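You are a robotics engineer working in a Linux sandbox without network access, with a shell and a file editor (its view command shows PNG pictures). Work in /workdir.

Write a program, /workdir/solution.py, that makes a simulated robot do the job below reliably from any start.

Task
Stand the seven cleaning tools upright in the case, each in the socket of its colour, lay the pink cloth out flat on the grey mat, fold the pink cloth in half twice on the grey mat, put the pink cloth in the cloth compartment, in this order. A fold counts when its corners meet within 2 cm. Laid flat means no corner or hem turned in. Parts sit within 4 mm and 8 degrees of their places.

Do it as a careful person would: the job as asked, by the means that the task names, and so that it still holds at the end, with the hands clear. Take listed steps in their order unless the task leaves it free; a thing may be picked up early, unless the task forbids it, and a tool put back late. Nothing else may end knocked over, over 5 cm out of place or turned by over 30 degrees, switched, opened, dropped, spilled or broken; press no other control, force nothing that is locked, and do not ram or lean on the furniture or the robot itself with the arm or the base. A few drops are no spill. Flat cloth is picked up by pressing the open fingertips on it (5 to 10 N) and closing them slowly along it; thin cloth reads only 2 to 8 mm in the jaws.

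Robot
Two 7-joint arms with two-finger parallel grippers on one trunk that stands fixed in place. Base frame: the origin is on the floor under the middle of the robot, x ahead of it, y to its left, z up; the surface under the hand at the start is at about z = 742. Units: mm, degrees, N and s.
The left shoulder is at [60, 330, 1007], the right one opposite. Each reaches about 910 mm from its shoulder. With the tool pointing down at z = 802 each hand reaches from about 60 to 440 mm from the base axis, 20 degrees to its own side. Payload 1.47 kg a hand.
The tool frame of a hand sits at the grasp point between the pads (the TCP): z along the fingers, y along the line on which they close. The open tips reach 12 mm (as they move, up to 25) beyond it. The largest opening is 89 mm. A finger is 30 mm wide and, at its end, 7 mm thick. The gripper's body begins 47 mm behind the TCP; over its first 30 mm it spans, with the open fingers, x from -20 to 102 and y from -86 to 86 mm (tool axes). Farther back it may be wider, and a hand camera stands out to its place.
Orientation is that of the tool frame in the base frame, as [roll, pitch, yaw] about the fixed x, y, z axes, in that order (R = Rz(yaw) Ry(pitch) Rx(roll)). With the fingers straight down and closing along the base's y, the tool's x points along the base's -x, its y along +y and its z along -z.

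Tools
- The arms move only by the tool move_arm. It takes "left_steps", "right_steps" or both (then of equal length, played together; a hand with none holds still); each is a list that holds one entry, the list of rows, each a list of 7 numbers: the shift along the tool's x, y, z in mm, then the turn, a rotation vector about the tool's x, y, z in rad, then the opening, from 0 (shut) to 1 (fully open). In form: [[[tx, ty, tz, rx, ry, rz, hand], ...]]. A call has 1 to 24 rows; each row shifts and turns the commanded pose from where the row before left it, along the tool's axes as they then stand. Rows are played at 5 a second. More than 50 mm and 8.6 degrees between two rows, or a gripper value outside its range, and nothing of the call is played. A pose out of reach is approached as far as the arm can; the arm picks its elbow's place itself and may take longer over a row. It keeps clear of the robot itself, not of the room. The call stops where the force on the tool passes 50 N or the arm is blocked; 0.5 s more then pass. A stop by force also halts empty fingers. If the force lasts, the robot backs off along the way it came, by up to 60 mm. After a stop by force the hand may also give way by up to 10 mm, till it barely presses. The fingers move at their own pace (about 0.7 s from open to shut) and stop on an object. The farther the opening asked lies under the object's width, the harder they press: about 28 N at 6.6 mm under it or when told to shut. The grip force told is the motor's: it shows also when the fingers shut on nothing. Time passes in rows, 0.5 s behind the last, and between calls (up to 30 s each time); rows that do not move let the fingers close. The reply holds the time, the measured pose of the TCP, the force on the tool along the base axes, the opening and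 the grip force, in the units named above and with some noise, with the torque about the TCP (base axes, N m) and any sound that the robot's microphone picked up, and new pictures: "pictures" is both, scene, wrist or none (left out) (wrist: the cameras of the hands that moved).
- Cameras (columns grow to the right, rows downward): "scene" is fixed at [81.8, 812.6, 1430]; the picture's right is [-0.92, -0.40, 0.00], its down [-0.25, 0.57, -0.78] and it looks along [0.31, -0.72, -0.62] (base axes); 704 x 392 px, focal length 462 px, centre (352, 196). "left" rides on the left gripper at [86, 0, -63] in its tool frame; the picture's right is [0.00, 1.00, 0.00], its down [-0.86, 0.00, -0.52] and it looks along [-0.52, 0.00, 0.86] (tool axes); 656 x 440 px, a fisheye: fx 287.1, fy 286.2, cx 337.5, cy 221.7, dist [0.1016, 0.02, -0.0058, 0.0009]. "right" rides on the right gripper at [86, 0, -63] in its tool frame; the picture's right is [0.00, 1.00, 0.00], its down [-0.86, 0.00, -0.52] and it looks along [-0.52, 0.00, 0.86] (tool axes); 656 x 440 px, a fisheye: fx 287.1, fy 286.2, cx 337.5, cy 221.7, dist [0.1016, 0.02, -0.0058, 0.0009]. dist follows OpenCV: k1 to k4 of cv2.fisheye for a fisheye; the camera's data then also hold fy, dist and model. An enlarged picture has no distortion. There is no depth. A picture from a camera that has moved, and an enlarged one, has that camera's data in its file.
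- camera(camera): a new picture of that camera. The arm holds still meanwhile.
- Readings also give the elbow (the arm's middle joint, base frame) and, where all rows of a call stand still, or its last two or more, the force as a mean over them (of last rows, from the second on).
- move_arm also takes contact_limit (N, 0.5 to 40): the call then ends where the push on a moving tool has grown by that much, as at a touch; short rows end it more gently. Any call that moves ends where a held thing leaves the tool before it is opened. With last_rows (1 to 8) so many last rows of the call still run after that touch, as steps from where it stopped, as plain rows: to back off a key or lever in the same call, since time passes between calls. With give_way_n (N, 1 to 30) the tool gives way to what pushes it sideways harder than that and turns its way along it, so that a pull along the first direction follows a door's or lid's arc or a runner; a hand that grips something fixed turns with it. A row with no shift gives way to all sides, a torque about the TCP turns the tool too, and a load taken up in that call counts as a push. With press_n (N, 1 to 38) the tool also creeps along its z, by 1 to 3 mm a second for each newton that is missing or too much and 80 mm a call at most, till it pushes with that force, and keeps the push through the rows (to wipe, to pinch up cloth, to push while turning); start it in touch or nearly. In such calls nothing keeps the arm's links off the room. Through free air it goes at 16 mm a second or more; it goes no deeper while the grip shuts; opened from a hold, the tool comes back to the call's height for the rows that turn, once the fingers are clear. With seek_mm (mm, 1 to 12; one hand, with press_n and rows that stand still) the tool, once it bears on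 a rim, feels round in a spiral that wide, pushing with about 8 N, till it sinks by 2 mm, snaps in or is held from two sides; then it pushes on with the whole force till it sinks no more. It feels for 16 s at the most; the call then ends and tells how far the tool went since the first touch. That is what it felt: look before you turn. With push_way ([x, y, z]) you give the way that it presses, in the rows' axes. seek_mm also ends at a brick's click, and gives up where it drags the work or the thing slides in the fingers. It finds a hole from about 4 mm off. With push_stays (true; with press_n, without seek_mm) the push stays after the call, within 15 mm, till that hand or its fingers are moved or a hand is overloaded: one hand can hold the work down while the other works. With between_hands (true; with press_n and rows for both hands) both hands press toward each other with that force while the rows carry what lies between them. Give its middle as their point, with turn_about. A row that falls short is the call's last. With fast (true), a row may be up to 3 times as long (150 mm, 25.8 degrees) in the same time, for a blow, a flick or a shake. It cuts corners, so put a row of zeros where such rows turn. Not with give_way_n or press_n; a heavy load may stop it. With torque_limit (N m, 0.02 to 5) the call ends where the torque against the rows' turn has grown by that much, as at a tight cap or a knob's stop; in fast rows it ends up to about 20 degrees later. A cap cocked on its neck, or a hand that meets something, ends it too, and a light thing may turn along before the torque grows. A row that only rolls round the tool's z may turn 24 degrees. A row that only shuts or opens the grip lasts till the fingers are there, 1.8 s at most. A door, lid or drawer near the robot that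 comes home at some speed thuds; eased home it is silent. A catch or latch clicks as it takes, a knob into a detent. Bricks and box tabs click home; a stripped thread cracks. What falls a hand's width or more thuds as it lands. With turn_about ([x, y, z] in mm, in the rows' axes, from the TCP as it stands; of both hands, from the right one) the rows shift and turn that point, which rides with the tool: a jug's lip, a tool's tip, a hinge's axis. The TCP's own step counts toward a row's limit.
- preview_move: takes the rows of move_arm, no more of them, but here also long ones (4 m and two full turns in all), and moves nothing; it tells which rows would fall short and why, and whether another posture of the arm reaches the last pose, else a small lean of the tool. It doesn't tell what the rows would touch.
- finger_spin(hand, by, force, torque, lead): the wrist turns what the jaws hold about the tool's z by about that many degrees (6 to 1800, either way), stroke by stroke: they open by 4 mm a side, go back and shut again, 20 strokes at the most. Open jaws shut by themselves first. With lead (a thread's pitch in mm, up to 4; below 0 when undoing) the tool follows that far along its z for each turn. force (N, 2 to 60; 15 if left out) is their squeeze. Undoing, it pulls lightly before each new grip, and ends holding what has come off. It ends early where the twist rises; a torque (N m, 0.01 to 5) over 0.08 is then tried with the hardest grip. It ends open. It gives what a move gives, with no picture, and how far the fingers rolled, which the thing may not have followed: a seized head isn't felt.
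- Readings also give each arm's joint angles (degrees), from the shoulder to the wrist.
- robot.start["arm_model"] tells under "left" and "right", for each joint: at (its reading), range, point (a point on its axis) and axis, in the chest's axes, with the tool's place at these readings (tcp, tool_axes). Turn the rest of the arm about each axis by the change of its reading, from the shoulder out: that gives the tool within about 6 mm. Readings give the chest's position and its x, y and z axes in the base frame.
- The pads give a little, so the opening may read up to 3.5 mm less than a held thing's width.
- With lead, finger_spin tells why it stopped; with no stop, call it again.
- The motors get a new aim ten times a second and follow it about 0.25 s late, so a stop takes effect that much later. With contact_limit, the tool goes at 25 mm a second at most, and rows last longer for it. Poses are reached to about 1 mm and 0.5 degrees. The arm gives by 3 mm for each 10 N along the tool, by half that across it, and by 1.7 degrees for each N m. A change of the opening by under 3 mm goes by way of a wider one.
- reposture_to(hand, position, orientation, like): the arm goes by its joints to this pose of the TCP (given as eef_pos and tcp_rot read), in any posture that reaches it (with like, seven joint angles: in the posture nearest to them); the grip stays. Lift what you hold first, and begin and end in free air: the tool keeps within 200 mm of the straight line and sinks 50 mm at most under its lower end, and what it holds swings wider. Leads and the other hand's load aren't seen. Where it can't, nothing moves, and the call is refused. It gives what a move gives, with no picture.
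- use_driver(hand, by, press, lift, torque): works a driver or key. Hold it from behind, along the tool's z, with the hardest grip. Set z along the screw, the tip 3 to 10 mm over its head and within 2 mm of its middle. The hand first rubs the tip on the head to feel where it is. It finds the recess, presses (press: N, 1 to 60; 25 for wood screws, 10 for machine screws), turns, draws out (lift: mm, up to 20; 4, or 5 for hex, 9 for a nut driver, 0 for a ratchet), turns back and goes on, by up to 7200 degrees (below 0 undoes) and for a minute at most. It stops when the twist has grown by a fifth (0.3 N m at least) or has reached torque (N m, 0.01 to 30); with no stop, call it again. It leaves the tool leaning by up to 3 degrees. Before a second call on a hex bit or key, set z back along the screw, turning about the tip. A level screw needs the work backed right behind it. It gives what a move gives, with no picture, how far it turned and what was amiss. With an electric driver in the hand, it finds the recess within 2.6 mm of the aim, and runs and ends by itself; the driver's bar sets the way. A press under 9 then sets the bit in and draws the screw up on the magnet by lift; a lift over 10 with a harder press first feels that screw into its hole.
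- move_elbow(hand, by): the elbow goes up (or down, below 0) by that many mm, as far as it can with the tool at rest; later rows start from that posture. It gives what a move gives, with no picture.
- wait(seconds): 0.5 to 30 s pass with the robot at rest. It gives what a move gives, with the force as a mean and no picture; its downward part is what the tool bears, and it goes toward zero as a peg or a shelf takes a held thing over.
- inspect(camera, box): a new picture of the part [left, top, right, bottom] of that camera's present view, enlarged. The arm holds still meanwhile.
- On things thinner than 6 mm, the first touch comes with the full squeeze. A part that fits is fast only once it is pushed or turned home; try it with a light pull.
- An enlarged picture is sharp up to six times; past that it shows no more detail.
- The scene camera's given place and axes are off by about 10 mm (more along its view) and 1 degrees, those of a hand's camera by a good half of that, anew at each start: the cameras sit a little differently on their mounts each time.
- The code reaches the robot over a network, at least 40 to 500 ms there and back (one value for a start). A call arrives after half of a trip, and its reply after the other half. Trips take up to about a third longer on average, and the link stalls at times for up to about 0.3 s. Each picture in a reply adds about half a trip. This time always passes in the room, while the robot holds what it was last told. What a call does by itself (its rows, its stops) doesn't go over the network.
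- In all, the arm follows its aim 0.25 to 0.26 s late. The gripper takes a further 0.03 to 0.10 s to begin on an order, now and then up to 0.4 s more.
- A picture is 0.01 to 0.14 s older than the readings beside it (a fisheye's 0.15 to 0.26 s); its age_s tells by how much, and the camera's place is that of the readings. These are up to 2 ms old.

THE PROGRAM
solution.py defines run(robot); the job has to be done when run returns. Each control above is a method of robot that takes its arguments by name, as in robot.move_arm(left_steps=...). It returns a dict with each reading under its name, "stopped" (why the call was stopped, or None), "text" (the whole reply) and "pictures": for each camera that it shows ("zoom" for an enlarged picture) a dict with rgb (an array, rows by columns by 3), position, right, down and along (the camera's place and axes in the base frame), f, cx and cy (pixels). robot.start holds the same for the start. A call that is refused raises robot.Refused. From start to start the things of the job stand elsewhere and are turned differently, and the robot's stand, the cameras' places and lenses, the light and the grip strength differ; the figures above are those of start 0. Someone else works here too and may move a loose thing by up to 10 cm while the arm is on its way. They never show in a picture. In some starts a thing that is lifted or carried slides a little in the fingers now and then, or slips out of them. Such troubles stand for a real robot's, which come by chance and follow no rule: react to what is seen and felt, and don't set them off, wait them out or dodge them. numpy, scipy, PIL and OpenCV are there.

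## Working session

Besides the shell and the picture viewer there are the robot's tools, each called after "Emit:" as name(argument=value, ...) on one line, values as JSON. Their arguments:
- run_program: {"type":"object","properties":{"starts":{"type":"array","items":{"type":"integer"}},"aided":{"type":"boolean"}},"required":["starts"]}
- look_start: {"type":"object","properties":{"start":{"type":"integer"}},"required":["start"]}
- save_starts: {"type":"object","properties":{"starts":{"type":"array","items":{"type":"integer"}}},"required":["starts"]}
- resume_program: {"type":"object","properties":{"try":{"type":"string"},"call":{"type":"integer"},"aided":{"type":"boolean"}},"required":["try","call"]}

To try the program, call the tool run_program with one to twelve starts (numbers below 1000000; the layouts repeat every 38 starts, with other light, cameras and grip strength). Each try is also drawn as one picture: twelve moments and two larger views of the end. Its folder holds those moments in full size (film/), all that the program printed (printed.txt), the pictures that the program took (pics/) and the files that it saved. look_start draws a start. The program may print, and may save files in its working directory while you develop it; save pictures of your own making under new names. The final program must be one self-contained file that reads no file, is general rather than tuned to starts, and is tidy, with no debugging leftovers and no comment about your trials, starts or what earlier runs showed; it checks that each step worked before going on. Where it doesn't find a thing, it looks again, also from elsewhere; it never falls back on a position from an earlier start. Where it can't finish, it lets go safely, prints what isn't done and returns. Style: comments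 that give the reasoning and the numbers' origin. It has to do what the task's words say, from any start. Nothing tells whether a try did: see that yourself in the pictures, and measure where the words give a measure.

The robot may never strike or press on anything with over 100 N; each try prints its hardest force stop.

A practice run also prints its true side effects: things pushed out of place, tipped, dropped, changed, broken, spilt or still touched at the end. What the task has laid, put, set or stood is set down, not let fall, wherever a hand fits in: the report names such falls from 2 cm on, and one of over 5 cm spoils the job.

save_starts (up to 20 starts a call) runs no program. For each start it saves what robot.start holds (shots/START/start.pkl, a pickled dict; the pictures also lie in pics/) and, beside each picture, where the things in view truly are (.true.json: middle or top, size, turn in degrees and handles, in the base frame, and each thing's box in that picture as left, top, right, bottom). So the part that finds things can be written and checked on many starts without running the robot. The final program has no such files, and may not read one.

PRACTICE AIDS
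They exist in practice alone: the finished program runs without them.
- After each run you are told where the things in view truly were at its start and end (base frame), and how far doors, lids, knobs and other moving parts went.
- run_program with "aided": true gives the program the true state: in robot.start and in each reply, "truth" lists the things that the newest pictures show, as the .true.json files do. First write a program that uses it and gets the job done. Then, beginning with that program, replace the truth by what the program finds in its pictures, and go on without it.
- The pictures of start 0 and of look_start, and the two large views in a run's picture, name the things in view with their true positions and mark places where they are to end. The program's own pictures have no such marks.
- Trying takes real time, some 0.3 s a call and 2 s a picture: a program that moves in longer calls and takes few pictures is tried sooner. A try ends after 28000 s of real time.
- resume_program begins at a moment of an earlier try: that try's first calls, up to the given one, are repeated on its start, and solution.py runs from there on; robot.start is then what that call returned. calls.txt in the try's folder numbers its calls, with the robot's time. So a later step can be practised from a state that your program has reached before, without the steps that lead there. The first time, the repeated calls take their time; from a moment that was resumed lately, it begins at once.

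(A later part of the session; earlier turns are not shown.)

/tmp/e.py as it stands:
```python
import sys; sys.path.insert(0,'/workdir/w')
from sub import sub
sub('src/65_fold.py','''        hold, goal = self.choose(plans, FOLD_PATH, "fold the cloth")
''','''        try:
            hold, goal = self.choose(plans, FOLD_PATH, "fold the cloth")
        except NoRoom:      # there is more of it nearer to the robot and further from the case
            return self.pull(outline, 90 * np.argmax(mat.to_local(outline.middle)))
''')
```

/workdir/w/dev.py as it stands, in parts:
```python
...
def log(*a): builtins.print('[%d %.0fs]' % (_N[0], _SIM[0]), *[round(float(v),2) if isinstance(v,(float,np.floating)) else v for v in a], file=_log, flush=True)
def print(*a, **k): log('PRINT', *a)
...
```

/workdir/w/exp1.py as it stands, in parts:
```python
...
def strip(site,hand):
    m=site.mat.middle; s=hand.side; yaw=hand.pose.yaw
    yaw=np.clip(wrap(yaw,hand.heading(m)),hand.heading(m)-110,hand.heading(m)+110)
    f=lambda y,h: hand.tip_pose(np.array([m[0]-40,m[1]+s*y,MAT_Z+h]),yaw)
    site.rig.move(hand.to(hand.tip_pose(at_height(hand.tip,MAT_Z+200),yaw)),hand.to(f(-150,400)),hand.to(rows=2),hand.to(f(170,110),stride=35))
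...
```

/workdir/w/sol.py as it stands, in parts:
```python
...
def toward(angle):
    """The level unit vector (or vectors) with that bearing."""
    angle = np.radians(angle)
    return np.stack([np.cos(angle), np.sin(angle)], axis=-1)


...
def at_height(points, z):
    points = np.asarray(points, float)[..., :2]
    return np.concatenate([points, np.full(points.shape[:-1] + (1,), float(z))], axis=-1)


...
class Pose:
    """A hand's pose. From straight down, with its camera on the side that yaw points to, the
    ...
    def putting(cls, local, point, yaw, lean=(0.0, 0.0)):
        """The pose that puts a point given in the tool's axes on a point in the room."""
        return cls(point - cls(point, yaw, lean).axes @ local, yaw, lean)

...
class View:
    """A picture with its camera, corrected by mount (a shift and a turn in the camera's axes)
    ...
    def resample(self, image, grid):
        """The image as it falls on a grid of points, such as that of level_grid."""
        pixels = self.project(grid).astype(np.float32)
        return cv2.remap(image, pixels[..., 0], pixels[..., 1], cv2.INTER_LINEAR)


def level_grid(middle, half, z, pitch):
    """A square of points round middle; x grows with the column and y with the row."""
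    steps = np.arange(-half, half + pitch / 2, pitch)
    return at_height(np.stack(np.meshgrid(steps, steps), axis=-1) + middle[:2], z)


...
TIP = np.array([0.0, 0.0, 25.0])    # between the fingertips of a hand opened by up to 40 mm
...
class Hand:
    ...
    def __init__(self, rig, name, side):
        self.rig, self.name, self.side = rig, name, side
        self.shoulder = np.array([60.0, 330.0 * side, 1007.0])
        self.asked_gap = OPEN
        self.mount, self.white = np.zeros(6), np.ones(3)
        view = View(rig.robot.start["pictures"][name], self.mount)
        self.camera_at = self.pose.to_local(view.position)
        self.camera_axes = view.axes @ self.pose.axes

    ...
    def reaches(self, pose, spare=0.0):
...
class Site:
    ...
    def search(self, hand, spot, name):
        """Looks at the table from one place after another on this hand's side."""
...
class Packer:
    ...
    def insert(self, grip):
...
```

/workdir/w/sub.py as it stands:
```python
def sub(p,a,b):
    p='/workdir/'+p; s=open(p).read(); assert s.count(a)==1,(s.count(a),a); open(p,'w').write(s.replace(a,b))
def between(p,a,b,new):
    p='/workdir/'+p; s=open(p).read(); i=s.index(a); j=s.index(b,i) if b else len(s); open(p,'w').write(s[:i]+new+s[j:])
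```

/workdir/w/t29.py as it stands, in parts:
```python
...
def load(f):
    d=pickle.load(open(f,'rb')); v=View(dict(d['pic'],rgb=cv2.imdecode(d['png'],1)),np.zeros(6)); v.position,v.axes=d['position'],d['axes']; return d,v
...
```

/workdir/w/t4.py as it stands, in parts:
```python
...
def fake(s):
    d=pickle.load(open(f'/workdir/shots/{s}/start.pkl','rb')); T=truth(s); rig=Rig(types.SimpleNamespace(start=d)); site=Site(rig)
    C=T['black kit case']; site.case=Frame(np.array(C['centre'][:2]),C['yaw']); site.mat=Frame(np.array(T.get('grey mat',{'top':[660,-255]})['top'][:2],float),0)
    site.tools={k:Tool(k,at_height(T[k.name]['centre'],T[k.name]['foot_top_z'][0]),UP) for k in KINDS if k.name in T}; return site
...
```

View /workdir/w/a.png

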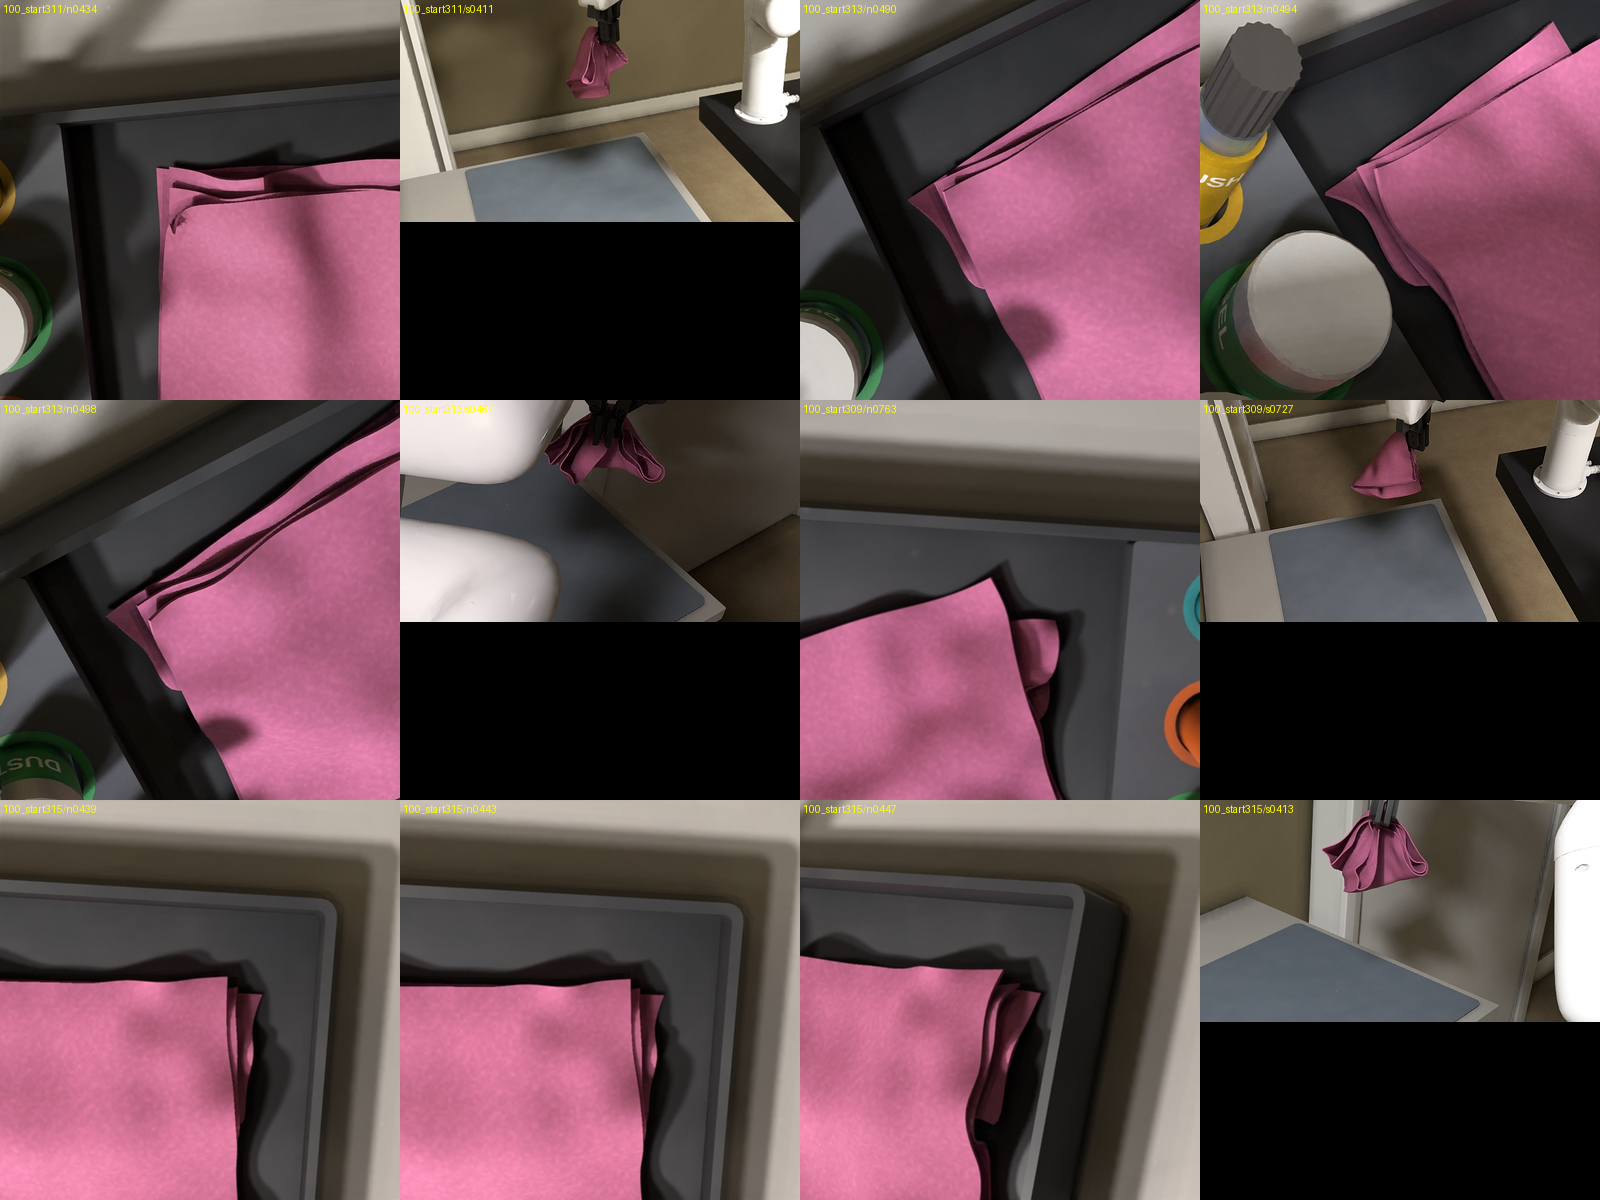

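```bash
cd /workdir; for d in runs/09[789]_* runs/100_*; do grep -E '\] (TEST|hang|STOWED|left\?)' $d/log.txt | awk -v d=${d#runs/} '{k=$3; $1=$2=$3=""; gsub(/ /,""); if(k=="TEST") printf "\n%s %s", substr(d,1,4) substr(d,10), $0; else if (k=="left?") printf " L%s",$0; else if(k=="STOWED") {match($0,/[0-9]+\],array/); printf " S%s", substr($0,RSTART,RLENGTH-7)} else printf " %s", substr($0,1,index($0,"[")-1)}'; done; echo
```

```text
097_154 [[-6,0,-7],[-3,0,-12],[4,1,-23],[5,0,-28]] L0.0 max25 S
097_156 [[2,-3,6],[0,-1,-11],[1,1,-21],[-4,1,-25]] L0.0 max30 S
097_158 [[-12,-5,90],[-5,1,-2],[2,0,-9],[2,-1,-17]] L0.95
097_158 [[-5,-1,-15],[-7,0,-24],[-2,0,-31],[-2,0,-42]] L0.0 max26 S max33 S
097_170 [[0,2,0],[-3,1,-15],[-4,-2,-19],[-4,2,-32]] L0.0 max32 S
097_172 [[4,-1,-5],[6,1,-5],[5,0,-14],[11,1,-21]] L0.0 max17 S
097_175 [[4,5,6],[-4,0,-11],[4,1,-11],[-8,2,-15]] L0.0 max24 S
097_180 [[-2,-1,-7],[2,-1,-9],[-4,0,-14],[-1,1,-18]] L0.0 max11 S
097_184 [[-3,0,-1],[-5,-2,-2],[-3,1,-9],[-6,2,-22]] L0.0 max21 S
097_186 [[-9,2,87],[5,0,-4],[3,0,-6],[-1,0,-21]] L0.88
097_186 [[-18,-3,89],[-3,1,-4],[-12,-2,-26],[-11,-2,-28]] L0.93
098_238 [[3,1,1],[-8,0,-4],[-7,2,-12],[-5,-2,-33]] L0.0 max36 S
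098_242 [[-12,-1,-4],[-6,1,-13],[-14,-2,-16],[-9,1,-23]] L0.0 max20 S
098_245 [[-10,-1,-9],[6,1,-22],[1,0,-29],[5,1,-30]] L0.0 max27 S
098_249 [[0,0,-1],[2,1,-11],[-1,-1,-17],[35,4,-29]] L0.0 max51 S
098_250 [[-1,1,-2],[-1,0,-5],[3,-2,-11],[-2,-1,-26]] L0.0 max25 S
098_255 [[7,1,0],[0,-2,-10],[1,1,-13],[7,0,-31]] L0.0 max32 S
098_261 [[-2,-1,2],[-6,-1,-14],[-6,0,-14],[-9,2,-15]] L0.0 max17 S
098_263 [[-4,2,-3],[-8,-2,-6],[-5,1,-14],[-5,1,-30]] L0.0 max27 S
099_268 [[-4,0,-1],[-4,-1,-3],[-1,0,-14],[5,0,-27]] L0.0 max27 S
099_270 [[-1,0,-8],[-1,-1,-10],[-3,0,-12],[-7,0,-26]] L0.66
099_270 [[-7,-2,-7],[-10,-3,-28],[-4,1,-33],[-14,-1,-45]] L0.0 max39 S max30 S
099_276 [[-11,0,91],[-3,-1,-7],[-5,1,-8],[-4,-1,-9]] L1.0
099_276 [[-1,1,-8],[-4,1,-8],[-4,0,-16],[-2,0,-16]] L0.0 max9 S
099_281 [[0,-1,4],[-5,-2,-8],[-5,3,-16],[-6,2,-24]] L0.0 max28 S
100_306 [[0,2,5],[-6,-1,-6],[-5,1,-13],[-7,1,-22]] L0.0 max28 S
100_307 [[4,1,3],[5,0,-3],[-1,0,-9],[-5,1,-16]] L0.0 max16 S
100_309 [[-23,-3,88],[-4,0,-2],[-1,0,-6],[-5,0,-20]] L0.74
100_309 [[-5,10,10],[-1,0,-2],[-2,-1,-9],[-12,1,-11]] L0.0 max23 S
100_311 [[-3,2,7],[-4,1,-5],[0,-1,-12],[17,1,-28]] L0.0 max41 S
100_311 [[-6,1,-1],[-4,1,-9],[-5,1,-11],[3,1,-23]] L0.0 max24 S
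100_313 [[-2,5,7],[-5,2,-11],[1,2,-21],[8,2,-33]] L0.0 max41 S
100_314 [[-2,1,-1],[-4,1,-13],[-2,-1,-17],[-6,1,-21]] L0.0 max20 S
100_315 [[-4,1,-1],[-2,-1,-16],[-4,-1,-17],[-5,1,-21]] L0.0 max19 S
```

```bash
cd /workdir; cat > w/ge.py <<'E'
import sys,re,glob,numpy as np
rows=[]
for r in sys.argv[1:]:
  for d in sorted(glob.glob(f'/workdir/runs/{r}*')):
    A=open(d+'/log.txt').read()
    for m in re.finditer(r'\] stow ',A):
      try:
        L=A[m.start():]
        ls=[x for x in L[:L.index('pinched')].split('\n') if "'press_n': 8" in x or "'press_n': 1" in x or "'press_n': 2" in x]
        f=lambda l:'F%s M%s r%s'%tuple(re.sub(r'\s+',',',v.strip()) for v in re.search(r'F\[([^]]*)\] M\[([^]]*)\] rot\[([^]]*)\]',l).groups())
        T=re.search(r'TEST (\[.*\]\])',L[:L.index('pinched')+2500])
        if T: b=eval(T[1])[0]
        else:
            H=int(re.search(r'hang max (\d+)',L)[1]); b=[0,0,90 if H>100 else -99]
        rows.append((b[2],d.split('/')[-1].replace('_start','_').ljust(7),str(b).replace(' ',''),re.search(r' ([LR]) \[',ls[0])[1],len(ls),f(ls[0]).ljust(44),f(ls[-1])))
      except Exception as e: pass
for r in sorted(rows): print(*r[1:])
E
python3 w/ge.py 094 097 098 099 100
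```

```text
094_152 [0,0,-99] L 2 F-4.,4.3,8.8 M-3,1,2 r-3.1,0.                F-0.3,0.6,8.4 M-1,10,-2 r-2.4,-0.
094_153 [0,0,-99] L 2 F-2.6,2.7,7.4 M-2,6,-4 r-3.,0.2              F0.,0.2,7.3 M1,9,-2 r-2.5,-0.
094_155 [0,0,-99] L 2 F-1.3,3.9,8.9 M28,-5,-22 r-2.7,-0.           F-0.1,-0.3,7.4 M1,6,2 r-2.4,0.1
094_157 [0,0,-99] L 3 F-3.6,4.6,8.5 M2,4,-1 r-2.6,-0.1             F-0.9,0.1,6.6 M-2,9,3 r-2.4,0.1
094_160 [0,0,-99] L 2 F-3.5,3.7,6.7 M-9,0,3 r-2.7,0.1              F1.6,0.3,6.8 M2,15,-2 r-2.2,0.
094_163 [0,0,-99] L 2 F-4.6,3.7,10. M-15,6,4 r-3.,0.1              F-1.1,-0.4,8.7 M-4,11,0 r-2.6,-0.
094_165 [0,0,-99] L 2 F-1.4,2.,8.9 M-12,14,5 r-2.5,0.              F-0.8,-0.3,7. M-1,9,4 r-2.6,-0.
094_171 [0,0,-99] L 2 F-3.6,3.6,7.8 M1,3,-3 r-2.6,0.               F-0.6,1.2,8.1 M-4,8,4 r-2.4,-0.1
094_178 [0,0,-99] L 2 F-0.8,5.1,8.1 M78,12,-26 r-2.9,0.            F-0.2,0.,6.6 M7,7,-3 r-2.6,0.2
094_183 [0,0,-99] L 2 F-3.7,4.4,8.2 M4,3,4 r-3.,-0.1               F0.3,3.2,9.3 M0,8,-1 r-2.3,-0.1
094_188 [0,0,-99] L 2 F-3.1,2.4,7. M-7,1,8 r-2.9,0.                F-0.3,-1.1,6.5 M-2,12,4 r-2.9,0.1
097_161 [0,0,-99] L 3 F-2.5,3.4,9. M11,-12,-4 r0.1,0.1             F0.6,0.2,8.5 M0,-11,1 r0.2,0.
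099_273 [0,0,-99] L 2 F-2.7,3.8,7.7 M7,-6,-3 r-0.1,0.1             F1.9,1.8,7.8 M7,-8,1 r0.1,0.
097_158 [-5,-1,-15] L 2 F-2.5,3.3,7.3 M2,-13,-5 r0.1,0.              F-0.2,1.6,6.8 M-3,-8,3 r0.,0.
098_245 [-10,-1,-9] L 2 F-2.3,2.1,6.5 M0,-2,5 r0.,0.                 F-0.7,-0.5,7.7 M-3,-5,1 r0.3,0.
099_270 [-1,0,-8] L 2 F-1.6,1.5,9.5 M-3,-16,0 r0.1,0.              F0.6,1.3,9.3 M4,-12,-1 r0.3,-0.
099_276 [-1,1,-8] L 2 F-2.7,1.1,6.1 M-1,-6,0 r0.1,0.               F-1.1,0.5,8.7 M0,-8,-2 r0.3,0.
097_154 [-6,0,-7] L 2 F-1.6,2.5,7.1 M-2,-2,1 r-0.,0.               F-2.6,0.,7.1 M-3,-7,-1 r0.1,-0.
097_180 [-2,-1,-7] L 2 F-1.1,1.4,6. M3,-4,12 r0.1,-0.1              F-0.5,0.2,7.7 M1,-6,-6 r0.1,0.
099_270 [-7,-2,-7] L 2 F-2.6,2.6,7. M-10,-7,4 r-0.,-0.1             F-1.6,0.9,6.1 M-6,2,-1 r-0.1,-0.2
097_172 [4,-1,-5] L 2 F-2.1,3.,8.1 M-5,-7,1 r0.1,-0.2              F0.1,0.4,9. M-6,-13,-2 r0.1,0.
098_242 [-12,-1,-4] L 2 F-1.6,2.1,7. M14,3,-10 r0.2,-0.4             F3.7,3.4,8.1 M17,11,-3 r0.3,-0.6
098_263 [-4,2,-3] L 2 F-3.7,3.8,8.6 M-2,-11,-2 r0.,0.              F-1.1,0.1,6.7 M-1,-7,3 r0.1,0.
098_250 [-1,1,-2] L 2 F-4.1,2.8,11.9 M-6,-17,4 r0.1,0.             F-1.3,0.3,7. M-6,-6,0 r0.2,-0.2
097_184 [-3,0,-1] L 2 F-3.1,2.1,6.8 M-4,-6,-2 r0.,-0.              F-1.6,0.3,8.3 M-1,-10,-1 r0.1,-0.
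098_249 [0,0,-1] L 2 F-3.,2.9,6.5 M-9,-8,12 r0.1,-0.              F-0.4,0.5,7.9 M-1,-15,1 r0.2,-0.1
099_268 [-4,0,-1] L 2 F-2.2,4.4,8.6 M3,-5,-5 r-0.1,-0.1            F-0.2,2.2,7.9 M2,-13,1 r0.1,-0.
100_311 [-6,1,-1] L 2 F-2.5,3.6,7.5 M1,-6,-9 r-0.,0.               F-1.,0.5,7.3 M0,-13,-3 r0.2,0.1
100_314 [-2,1,-1] L 2 F-3.4,3.1,8.5 M2,-6,1 r0.,0.                 F0.9,-0.1,7. M-1,-8,-4 r0.2,-0.
100_315 [-4,1,-1] L 2 F-2.1,3.,8. M1,-7,-1 r0.,0.1                 F-0.9,-0.2,9.3 M-5,-12,-2 r0.1,-0.
097_170 [0,2,0] L 2 F-5.6,2.4,11.1 M-11,-8,5 r-0.,0.1            F-1.9,-0.3,7.8 M1,-9,1 r-0.,-0.
098_255 [7,1,0] L 2 F-1.5,1.1,7.1 M8,-7,-4 r0.,-0.               F0.3,1.3,8.6 M5,-8,1 r0.4,-0.1
098_238 [3,1,1] L 2 F-3.1,4.2,8.6 M-6,-6,2 r0.1,-0.3             F-3.,-1.3,9.2 M-9,-20,0 r0.2,0.
098_261 [-2,-1,2] L 2 F-2.4,1.4,7.8 M-1,-2,-1 r-0.1,-0.2           F-2.,0.3,7.7 M-4,-9,-3 r0.1,-0.
100_307 [4,1,3] L 2 F-3.4,2.4,8.3 M2,-8,5 r0.1,-0.1              F1.6,2.7,8.8 M9,-9,2 r0.1,-0.
099_281 [0,-1,4] L 2 F-2.2,3.8,7.7 M-3,-9,3 r0.1,-0.1             F-0.2,-0.3,7.8 M-1,-11,-3 r0.2,0.1
100_306 [0,2,5] L 3 F-3.8,4.2,7.5 M-6,-2,-2 r-0.1,-0.2           F-2.5,0.4,9.5 M-3,-15,1 r0.1,0.
097_156 [2,-3,6] L 2 F-2.3,2.2,7.1 M3,-7,-3 r0.,0.                F0.6,1.,7.2 M0,-6,-3 r0.1,0.
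097_175 [4,5,6] L 2 F-1.9,3.,7.8 M4,-7,-2 r0.,0.1                F-2.7,-0.2,9.3 M-5,-14,-3 r0.1,0.1
100_311 [-3,2,7] L 2 F-3.1,3.9,7.1 M2,-6,3 r-0.,-0.               F-0.4,0.4,8.4 M0,-13,-3 r0.2,0.
100_313 [-2,5,7] L 2 F-3.1,4.4,9. M1,-19,-1 r0.1,-0.1             F0.3,0.1,7.2 M1,-8,1 r0.1,-0.
100_309 [-5,10,10] L 2 F-3.7,1.4,7.8 M-18,-5,9 r0.,0.4              F-3.1,-1.4,8.8 M-16,5,6 r0.4,0.5
097_186 [-9,2,87] L 2 F-3.1,3.4,7.9 M0,-9,4 r0.,-0.2               F-0.3,0.8,7.4 M1,-7,6 r0.1,-0.
100_309 [-23,-3,88] L 2 F-2.8,3.9,7.3 M5,-15,-5 r0.1,0.2             F0.5,1.6,8.9 M8,-5,1 r0.,0.1
097_186 [-18,-3,89] L 2 F-1.6,1.8,7.2 M-7,-1,4 r0.2,0.               F-2.5,-4.5,7.9 M-18,11,8 r1.1,0.5
097_158 [-12,-5,90] L 2 F-2.8,2.7,7.8 M-2,-6,-1 r-0.,0.              F-1.1,-0.4,9.2 M-7,-2,-2 r0.1,0.
099_276 [-11,0,91] L 2 F-0.8,1.6,4.4 M4,-6,-6 r0.1,0.               F2.5,2.2,8.3 M5,-8,5 r0.1,-0.
```

```bash
cd /workdir; for d in runs/092_* runs/093_*; do echo $d; grep -v '  \. ' $d/log.txt | grep -v -E 'outline|case |mount|folded\?' | cut -c1-170 | head -40; done; cat w/exp27.py | head -60
```

```text
runs/092_start72
[10 615s] ST start 10 [[89, 42, 1], [90, 40, 3], [89, 38, 6], [90, 40, 11]] 25.0
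[10 615s] ST frame Frame(middle=array([ 386.6, -183.6]), turn=86.91434894644263) [129.8 136.4 124.8 141.8]
[11 618s] ST goal 90.0 1 [np.float64(0.0), np.float64(0.0), np.float64(0.0), np.float64(0.0), np.float64(0.0), np.float64(0.0), np.float64(0.0)]
[21 632s] ST closed 8.2 13 [[89, 42, 1], [90, 40, 3], [88, 38, 6], [79, 43, 10]] 29.0
[26 638s] ST hang 7.2 39 [[85, 43, 32], [94, 50, 39], [108, 39, 42], [111, 49, 61]] 153.0
[31 641s] ST high 7.2 39 [[74, 33, 140], [85, 39, 146], [99, 30, 149], [103, 40, 166]] 263.0
[36 651s] ST laid 22 [[89, 51, 1], [90, 54, 3], [99, 34, 6], [84, 42, 10]] 36.0
[41 655s] ST released 23 [[91, 52, 1], [92, 54, 3], [101, 33, 7], [86, 43, 10]] 28.0
runs/093_start72
[10 615s] ST start 10 [[91, 59, 1], [91, 57, 3], [90, 55, 6], [91, 57, 11]] 25.0
[10 615s] ST frame Frame(middle=array([ 403.5, -185.8]), turn=86.95347124094874) [129.9 136.5 124.7 141.8]
[11 618s] ST goal 90.0 1 [np.float64(0.0), np.float64(0.0), np.float64(0.0), np.float64(0.0), np.float64(0.0), np.float64(0.0), np.float64(0.0)]
[21 634s] ST closed 6.4 9 [[91, 60, 1], [91, 58, 3], [90, 57, 6], [91, 59, 10]] 26.0
[26 639s] ST hang 4.0 80 [[77, 48, 2], [86, 54, 34], [99, 53, 41], [128, 62, 63]] 148.0
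[31 642s] ST high 4.0 78 [[68, 40, 110], [76, 47, 141], [92, 45, 147], [118, 56, 168]] 261.0
[36 653s] ST laid 42 [[113, 64, 1], [83, 70, 2], [89, 60, 5], [72, 76, 7]] 33.0
[41 657s] ST released 42 [[113, 64, 1], [84, 70, 2], [91, 60, 5], [73, 77, 6]] 30.0
TB,TG,T0,T1,TF=46,60,2,2,6
TPATH=((135,240,40),(135,135,40),(92,115,40),(60,86,40),(38,52,35),(18,25,20),(0,7,0))
def run(robot):
    site=resumed(robot,*cfg(robot)); f=Folder(site); rig=site.rig; hand=rig.left; case=site.case
    def photo(goal):
        rig.rest(rig.right); rig.move(hand.to(hand.view_pose(at_height(goal.to_base((20,0)),755),260,20),OPEN)); rig.settle(); shot(hand.look_closely(level_grid(goal.to_base((20,0)),85,755,85)),'z')
    def side():
        T=hand.tip; sceneshot(site,np.array([T+[90,90,50],T-[90,90,-50],T+[90,90,-90],T-[90,90,90]])); shot(hand.look(),'z')
    try:
        o=f.look(); f.trails=[180,90]; a=o.mid_side(o.side_before(90)); a=Frame(a.middle+3*toward(180),a.turn); turn=a.turn
        frame=Frame(a.middle+TB*toward(turn),turn); layers(site,'start',frame); log('ST frame',frame,o.sides)
        rig.rest(rig.right); d=at_height(toward(turn),0)
        options=[(abs(e)/10,Pose.putting(TIP,at_height(frame.middle,MAT_Z+3+corner_drop(e)),yaw,T1*toward(turn)+e*toward(turn+90))) for e in (0,) for yaw in (turn+90,turn-90)]
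        plans=[]
        for (cost,poses),q in itertools.product(list(f.pinches({hand:options},TG)),(0,90,-90,180)):
            hold,trail=Hold(frame,poses),case.turn+q; goal=Frame(case.to_base(COMPARTMENT_AT)-(78-TB)*toward(trail)+3*toward(trail+90),trail)
            with suppress(Setback):
                plans.append((cost+abs(q)/180+abs(wrap(trail-turn))/180+sum(shortfall(hold.ideal(goal,*s)) for s in TPATH)/40,hold,goal))
        hold,goal=f.choose(plans,TPATH,'x'); log('ST goal',goal.turn-case.turn,hold.leaning,[shortfall(hold.ideal(goal,*s)) for s in TPATH])
        end=hold.poses[hand]; tip=np.array([0,0,finger_reach(TG)])
        start=Pose.putting(tip,at_height(frame.middle,MAT_Z+2)-(TG/2-3)*d,end.yaw,T0*toward(turn))
        site.travel(hand,start+60*UP,TG); f.press({hand:start},TF); side()
        p=hand.pose; fin=Pose.putting(TIP,p.to_base(TIP)+(TG/2+2)*d,end.yaw,end.lean)
        with suppress(Slipped): rig.move(hand.to(p+3*d),hand.to(fin,0,rows=20),hand.to(rows=2),press_n=TF)
        layers(site,'closed %.1f'%hand.gap,frame); side()
        rig.move(together(hold.at(frame,0,12),stride=5),*(together(hold.at(frame,0.6*back,*rest),stride=15) for back,*rest in TPATH[-2:0:-1]))
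        rig.settle(); layers(site,'hang %.1f'%hand.gap,frame); side()
        rig.move(together(hold.at(frame,78,*TPATH[0][1:]),stride=25)); rig.settle(); layers(site,'high %.1f'%hand.gap,frame); side(); tipshot(hand)
        f.lay(hold,goal,TPATH); layers(site,'laid',goal); side()
        p=hand.pose; rig.move(hand.to(p+at_height(-15*toward(goal.turn),2),40,rows=4)); rig.move(hand.to(hand.pose+90*UP,stride=15)); layers(site,'released',goal); photo(goal)
    except Exception:
        log(traceback.format_exc())
```

```bash
cd /workdir; grep -l arm_model w/*.py; cat w/res.py w/cfgs.py; cat w/e.py; python3 - <<'E'
import pickle,numpy as np
np.set_printoptions(precision=2,suppress=True)
s=pickle.load(open('shots/0/start.pkl','rb'))
for j in s['arm_model']['left']['joints']: print(j)
print({k:v for k,v in s['arm_model']['left'].items() if k!='joints'})
E
```

```text
def resumed(robot, mounts, mat, case):
    rig=Rig(Spy(robot)); site=Site(rig)
    for h,m in zip(rig.hands,mounts): h.mount=np.array(m)
    site.mat=Frame(np.array(mat,float),0); site.case=Frame(np.array(case[:2],float),case[2]); site.tools={k:site.socket(k) for k in KINDS}
    rig.robot.camera(camera='scene'); site.tools.update({k:Tool(k,at_height(TRUTH[k.name]['centre'],TRUTH[k.name]['foot_top_z'][0]),UP) for k in KINDS if k.name in TRUTH})
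    return site
CFGS={605:([[-7.07, -4.42, -9.7, -0.27, 0.46, -0.1], [-1.23, -2.15, -1.1, -0.12, 0.36, 0.23]], [560.0, -155.0], [618.0, 244.0, -94.0]),
741:([[-0.43, -1.73, 4.53, -0.34, -0.32, 0.14], [1.87, 3.43, -2.78, -0.24, -0.18, 0.1]], [510.0, -155.0], [621.0, 272.0, -159.0]),
608:([[3.16, 4.57, -6.27, -0.17, -0.27, -0.03], [1.0, -3.99, -2.93, -0.59, 0.04, 0.47]], [510.0, -155.0], [567.0, 186.0, 16.0]),
733:([[-8.91, -2.18, -4.4, 0.67, 0.11, -0.07], [0.86, -0.39, 10.5, -0.03, 0.18, -0.58]], [510.0, -155.0], [613.0, 196.0, -111.0])}
def cfg(robot): return CFGS[min(CFGS,key=lambda t:abs(t-robot.start['time_s']))]
_ORDER=[None]
def layers(site,name,goal):
    site.rig.robot.camera(camera='scene'); C=ctruth()
    if _ORDER[0] is None: _ORDER[0]=np.argsort(C[:,2])
    C=C[_ORDER[0]]; log('ST',name,max(cspread()[0]),np.c_[goal.to_local(C),C[:,2]-site.ground(C[:1])[0]].round().astype(int).tolist(),TRUTH['pink cloth']['top_z']-746)
def run(robot):
    site=resumed(robot,*cfg(robot)); f=Folder(site); f.trails=[180,90]; f.gathers=[(66,3),(66,13),(70,16),(76,19)]
    for _ in range(4):
        try:
            if f.step() or len(f.trails)<2: break
        except Setback as e: print(e); f.let_go()
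        except Exception: log(traceback.format_exc()); break
LIMIT=0Traceback (most recent call last):
  File "<stdin>", line 4, in <module>
KeyError: 'joints'
```

View /workdir/runs/100_start314/film.png

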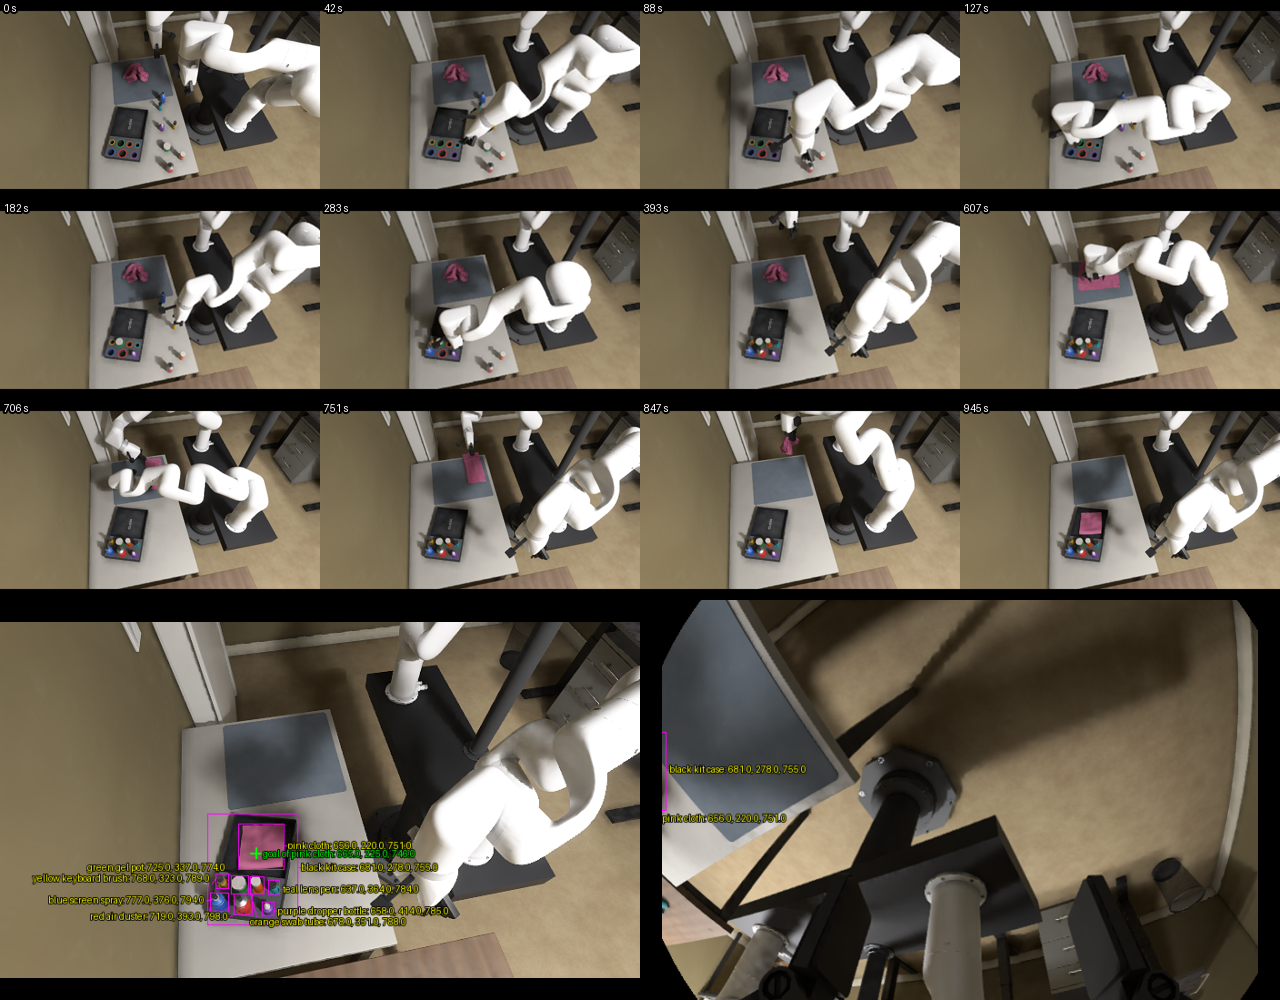

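```bash
cd /workdir/w; cat t4.py | head -20; cat > t32.py <<'E'
from t8 import *
ims=[]
for s in (0,34,11,16):
    site=fake(s); st=site.rig.robot.start
    v=View(st['pictures']['right'],np.zeros(6)); m=np.array([site.mat.middle[0]-250,-100.])
    g=level_grid(m,250,740,1.0); im=np.clip(v.resample(v.rgb,g)/255,0,1)**.5*255; im=np.ascontiguousarray(im.astype('u1')[...,::-1])
    for x in range(0,700,50): c=int(x-m[0]+250); cv2.line(im,(c,0),(c,12),(0,255,0)); cv2.putText(im,str(x),(c-12,26),0,.4,(0,255,0))
    cv2.line(im,(290,200),(290,260),(0,0,255)); cv2.line(im,(310,200),(310,260),(0,0,255)); ims.append(im)
    h=site.rig.left
    for L in (65,50):
      print(s,site.mat.middle,L,[(d,[int(h.reaches(Pose.putting(TIP,at_height(site.mat.middle+(-213,45),742),d+y,L*toward(d)))) for y in (-90,90)]) for d in (-20,-10,0,10,20,30)])
cv2.imwrite('a.png',np.vstack([np.hstack(ims[:2]),np.hstack(ims[2:])]))
print(st['arm_model']['left'])
E
python3 t32.py | cut -c1-1500
```

```text
import sys,pickle,time,types; sys.path.insert(0,'/workdir/w')
from sol import *; from tab import truth
def fake(s):
    d=pickle.load(open(f'/workdir/shots/{s}/start.pkl','rb')); T=truth(s); rig=Rig(types.SimpleNamespace(start=d)); site=Site(rig)
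    C=T['black kit case']; site.case=Frame(np.array(C['centre'][:2]),C['yaw']); site.mat=Frame(np.array(T.get('grey mat',{'top':[660,-255]})['top'][:2],float),0)
    site.tools={k:Tool(k,at_height(T[k.name]['centre'],T[k.name]['foot_top_z'][0]),UP) for k in KINDS if k.name in T}; return site
if __name__=='__main__':
  for s in range(38):
    site=fake(s); p=Packer(site); out=[]; t=time.time()
    for k in p.choose_order(list(site.tools)):
        try: g,r=p.choose_grip(site.tools[k]); out.append('%s-%s%d:%.0f'%(k.name[0],g.hand.name[0],g.tilt,r) if r<7 else '')
        except Setback: out.append('NONE')
        site.tools[k]=site.socket(k)
    print(s,*out,end='|')
0 [ 410. -155.] 65 [(-20, [1, 1]), (-10, [1, 1]), (0, [1, 0]), (10, [1, 0]), (20, [1, 0]), (30, [1, 0])]
0 [ 410. -155.] 50 [(-20, [0, 0]), (-10, [1, 1]), (0, [1, 0]), (10, [1, 0]), (20, [1, 0]), (30, [1, 0])]
34 [ 510. -155.] 65 [(-20, [0, 0]), (-10, [1, 1]), (0, [1, 1]), (10, [1, 0]), (20, [1, 0]), (30, [1, 0])]
34 [ 510. -155.] 50 [(-20, [0, 0]), (-10, [0, 0]), (0, [1, 1]), (10, [1, 0]), (20, [1, 0]), (30, [1, 0])]
11 [610.  45.] 65 [(-20, [0, 0]), (-10, [0, 0]), (0, [0, 0]), (10, [0, 0]), (20, [1, 1]), (30, [1, 1])]
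11 [610.  45.] 50 [(-20, [0, 0]), (-10, [0, 0]), (0, [0, 0]), (10, [0, 0]), (20, [1, 1]), (30, [1, 1])]
16 [ 660. -255.] 65 [(-20, [0, 0]), (-10, [0, 0]), (0, [1, 1]), (10, [1, 1]), (20, [1, 0]), (30, [1, 0])]
16 [ 660. -255.] 50 [(-20, [0, 0]), (-10, [1, 1]), (0, [1, 1]), (10, [1, 1]), (20, [1, 0]), (30, [1, 0])]
{'at': [103.67, -33.21, -74.69, 117.86, -33.2, 74.74, -138.42], 'range': [[-175.0, 175.0], [-116.0, 118.0], [-175.0, 175.0], [-3.0, 181.0], [-175.0, 175.0], [-95.0, 178.0], [-175.0, 175.0]], 'point': [[60.0, 330.0, 0.0], [60.0, 330.0, 0.0], [97.9, 485.9, 245.1], [144.4, 462.7, 252.7], [432.6, 264.0, 225.1], [432.6, 264.0, 225.1], [489.4, 213.6, 128.2]], 'axis': [[0.0, 0.0, -1.0], [0.9717, -0.2363, 0.0], [-0.1294, -0.5322, -0.8367], [0.4472, 0.7218, -0.5283], [-0.722, 0.6399, 0.2632], [0.6633, 0.7483, -0.0001], [0.0, 0.0001, 1.0]], 'slides': [False, False, False, False, False, False, False], 'tcp': [489.4, 213.5, -21.6], 'tool_axes': [[-1.0, -0.0005, 0.0], [-0.0005, 1.0, -0.0001], [0.0, -0.0001, -1.0]]}
```

View /workdir/w/a.png

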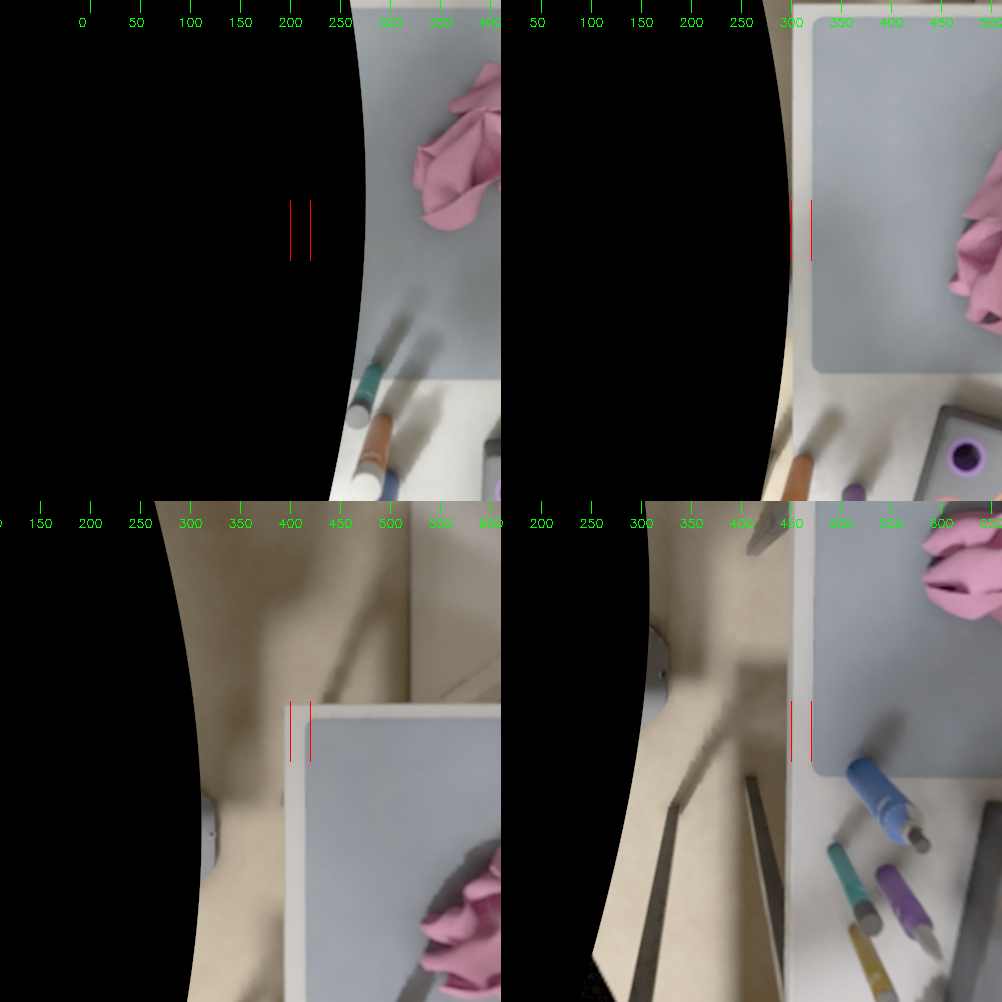

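```bash
cd /workdir; cp -r src old/src_1000; python3 - <<'E'
import sys; sys.path.insert(0,'w')
from sub import sub
print(open('w/sub.py').read())
E
sed -n 125,200p src/10_base.py
```

```text
def sub(p,a,b):
    p='/workdir/'+p; s=open(p).read(); assert s.count(a)==1,(s.count(a),a); open(p,'w').write(s.replace(a,b))
def between(p,a,b,new):
    p='/workdir/'+p; s=open(p).read(); i=s.index(a); j=s.index(b,i) if b else len(s); open(p,'w').write(s[:i]+new+s[j:])

    """The rotation that swings what hangs down out along a level vector, by its length in degrees."""
    return Rotation.from_rotvec([lean[1], -lean[0], 0], degrees=True)


def outside(*excess):
    """The distance from a box or cylinder, given by how much a point exceeds each extent."""
    excess = np.array(excess)
    return np.linalg.norm(np.maximum(excess, 0), axis=0) + np.minimum(excess.max(axis=0), 0)


@dataclass(frozen=True)
class Frame:
    """Where something lies on the table and how it is turned."""
    middle: np.ndarray
    turn: float

    def to_base(self, local):
        return self.middle + np.asarray(local) @ toward([self.turn, self.turn + 90])

    def to_local(self, points):
        return (np.asarray(points)[..., :2] - self.middle) @ toward([self.turn, self.turn + 90]).T

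    def corners(self, size):
        return self.to_base(np.array([[-1, -1], [1, -1], [1, 1], [-1, 1]]) * size / 2)


@dataclass(frozen=True)
class Pose:
    """A hand's pose. From straight down, with its camera on the side that yaw points to, the
    fingers swing out by lean. Unlike roll, pitch and yaw these numbers blend smoothly, and yaw
    tells which way the wrist turns."""
    tcp: np.ndarray
    yaw: float
    lean: np.ndarray = (0.0, 0.0)

    @cached_property
    def axes(self):
        return (swing(self.lean) * Rotation.from_euler("xz", [180, self.yaw], degrees=True)).as_matrix()

    @classmethod
    def with_axes(cls, tcp, axes, rough_yaw):
        lean = np.degrees(np.arccos(np.clip(-axes[2, 2], -1, 1))) * toward(bearing(axes[:, 2]))
        return cls(tcp, wrap(bearing(swing(-lean).apply(axes[:, 0])), rough_yaw), lean)

    @classmethod
    def putting(cls, local, point, yaw, lean=(0.0, 0.0)):
        """The pose that puts a point given in the tool's axes on a point in the room."""
        return cls(point - cls(point, yaw, lean).axes @ local, yaw, lean)

    def __add__(self, shift):
        return Pose(self.tcp + shift, self.yaw, self.lean)

    def moved_with(self, start, end):
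        """The same pose on a thing that has moved from one frame on the table to another."""
        turn = Frame(np.zeros(2), end.turn - start.turn)
        return Pose(at_height(end.to_base(start.to_local(self.tcp)), self.tcp[2]),
                    self.yaw + turn.turn, turn.to_base(self.lean))

    def to_base(self, local):
        return self.tcp + np.asarray(local) @ self.axes.T

    def to_local(self, points):
        return (points - self.tcp) @ self.axes


# ------------------------------------------------------------------------------------------
# Pictures
# ------------------------------------------------------------------------------------------
class View:
    """A picture with its camera, corrected by mount (a shift and a turn in the camera's axes)
    and by white (the colour in which it shows a neutral surface)."""

    def __init__(self, picture, mount, white=1.0):
        self.picture, self.white = picture, white
        given = np.array([picture["right"], picture["down"], picture["along"]])
        self.position = picture["position"] + mount[:3] @ given
```

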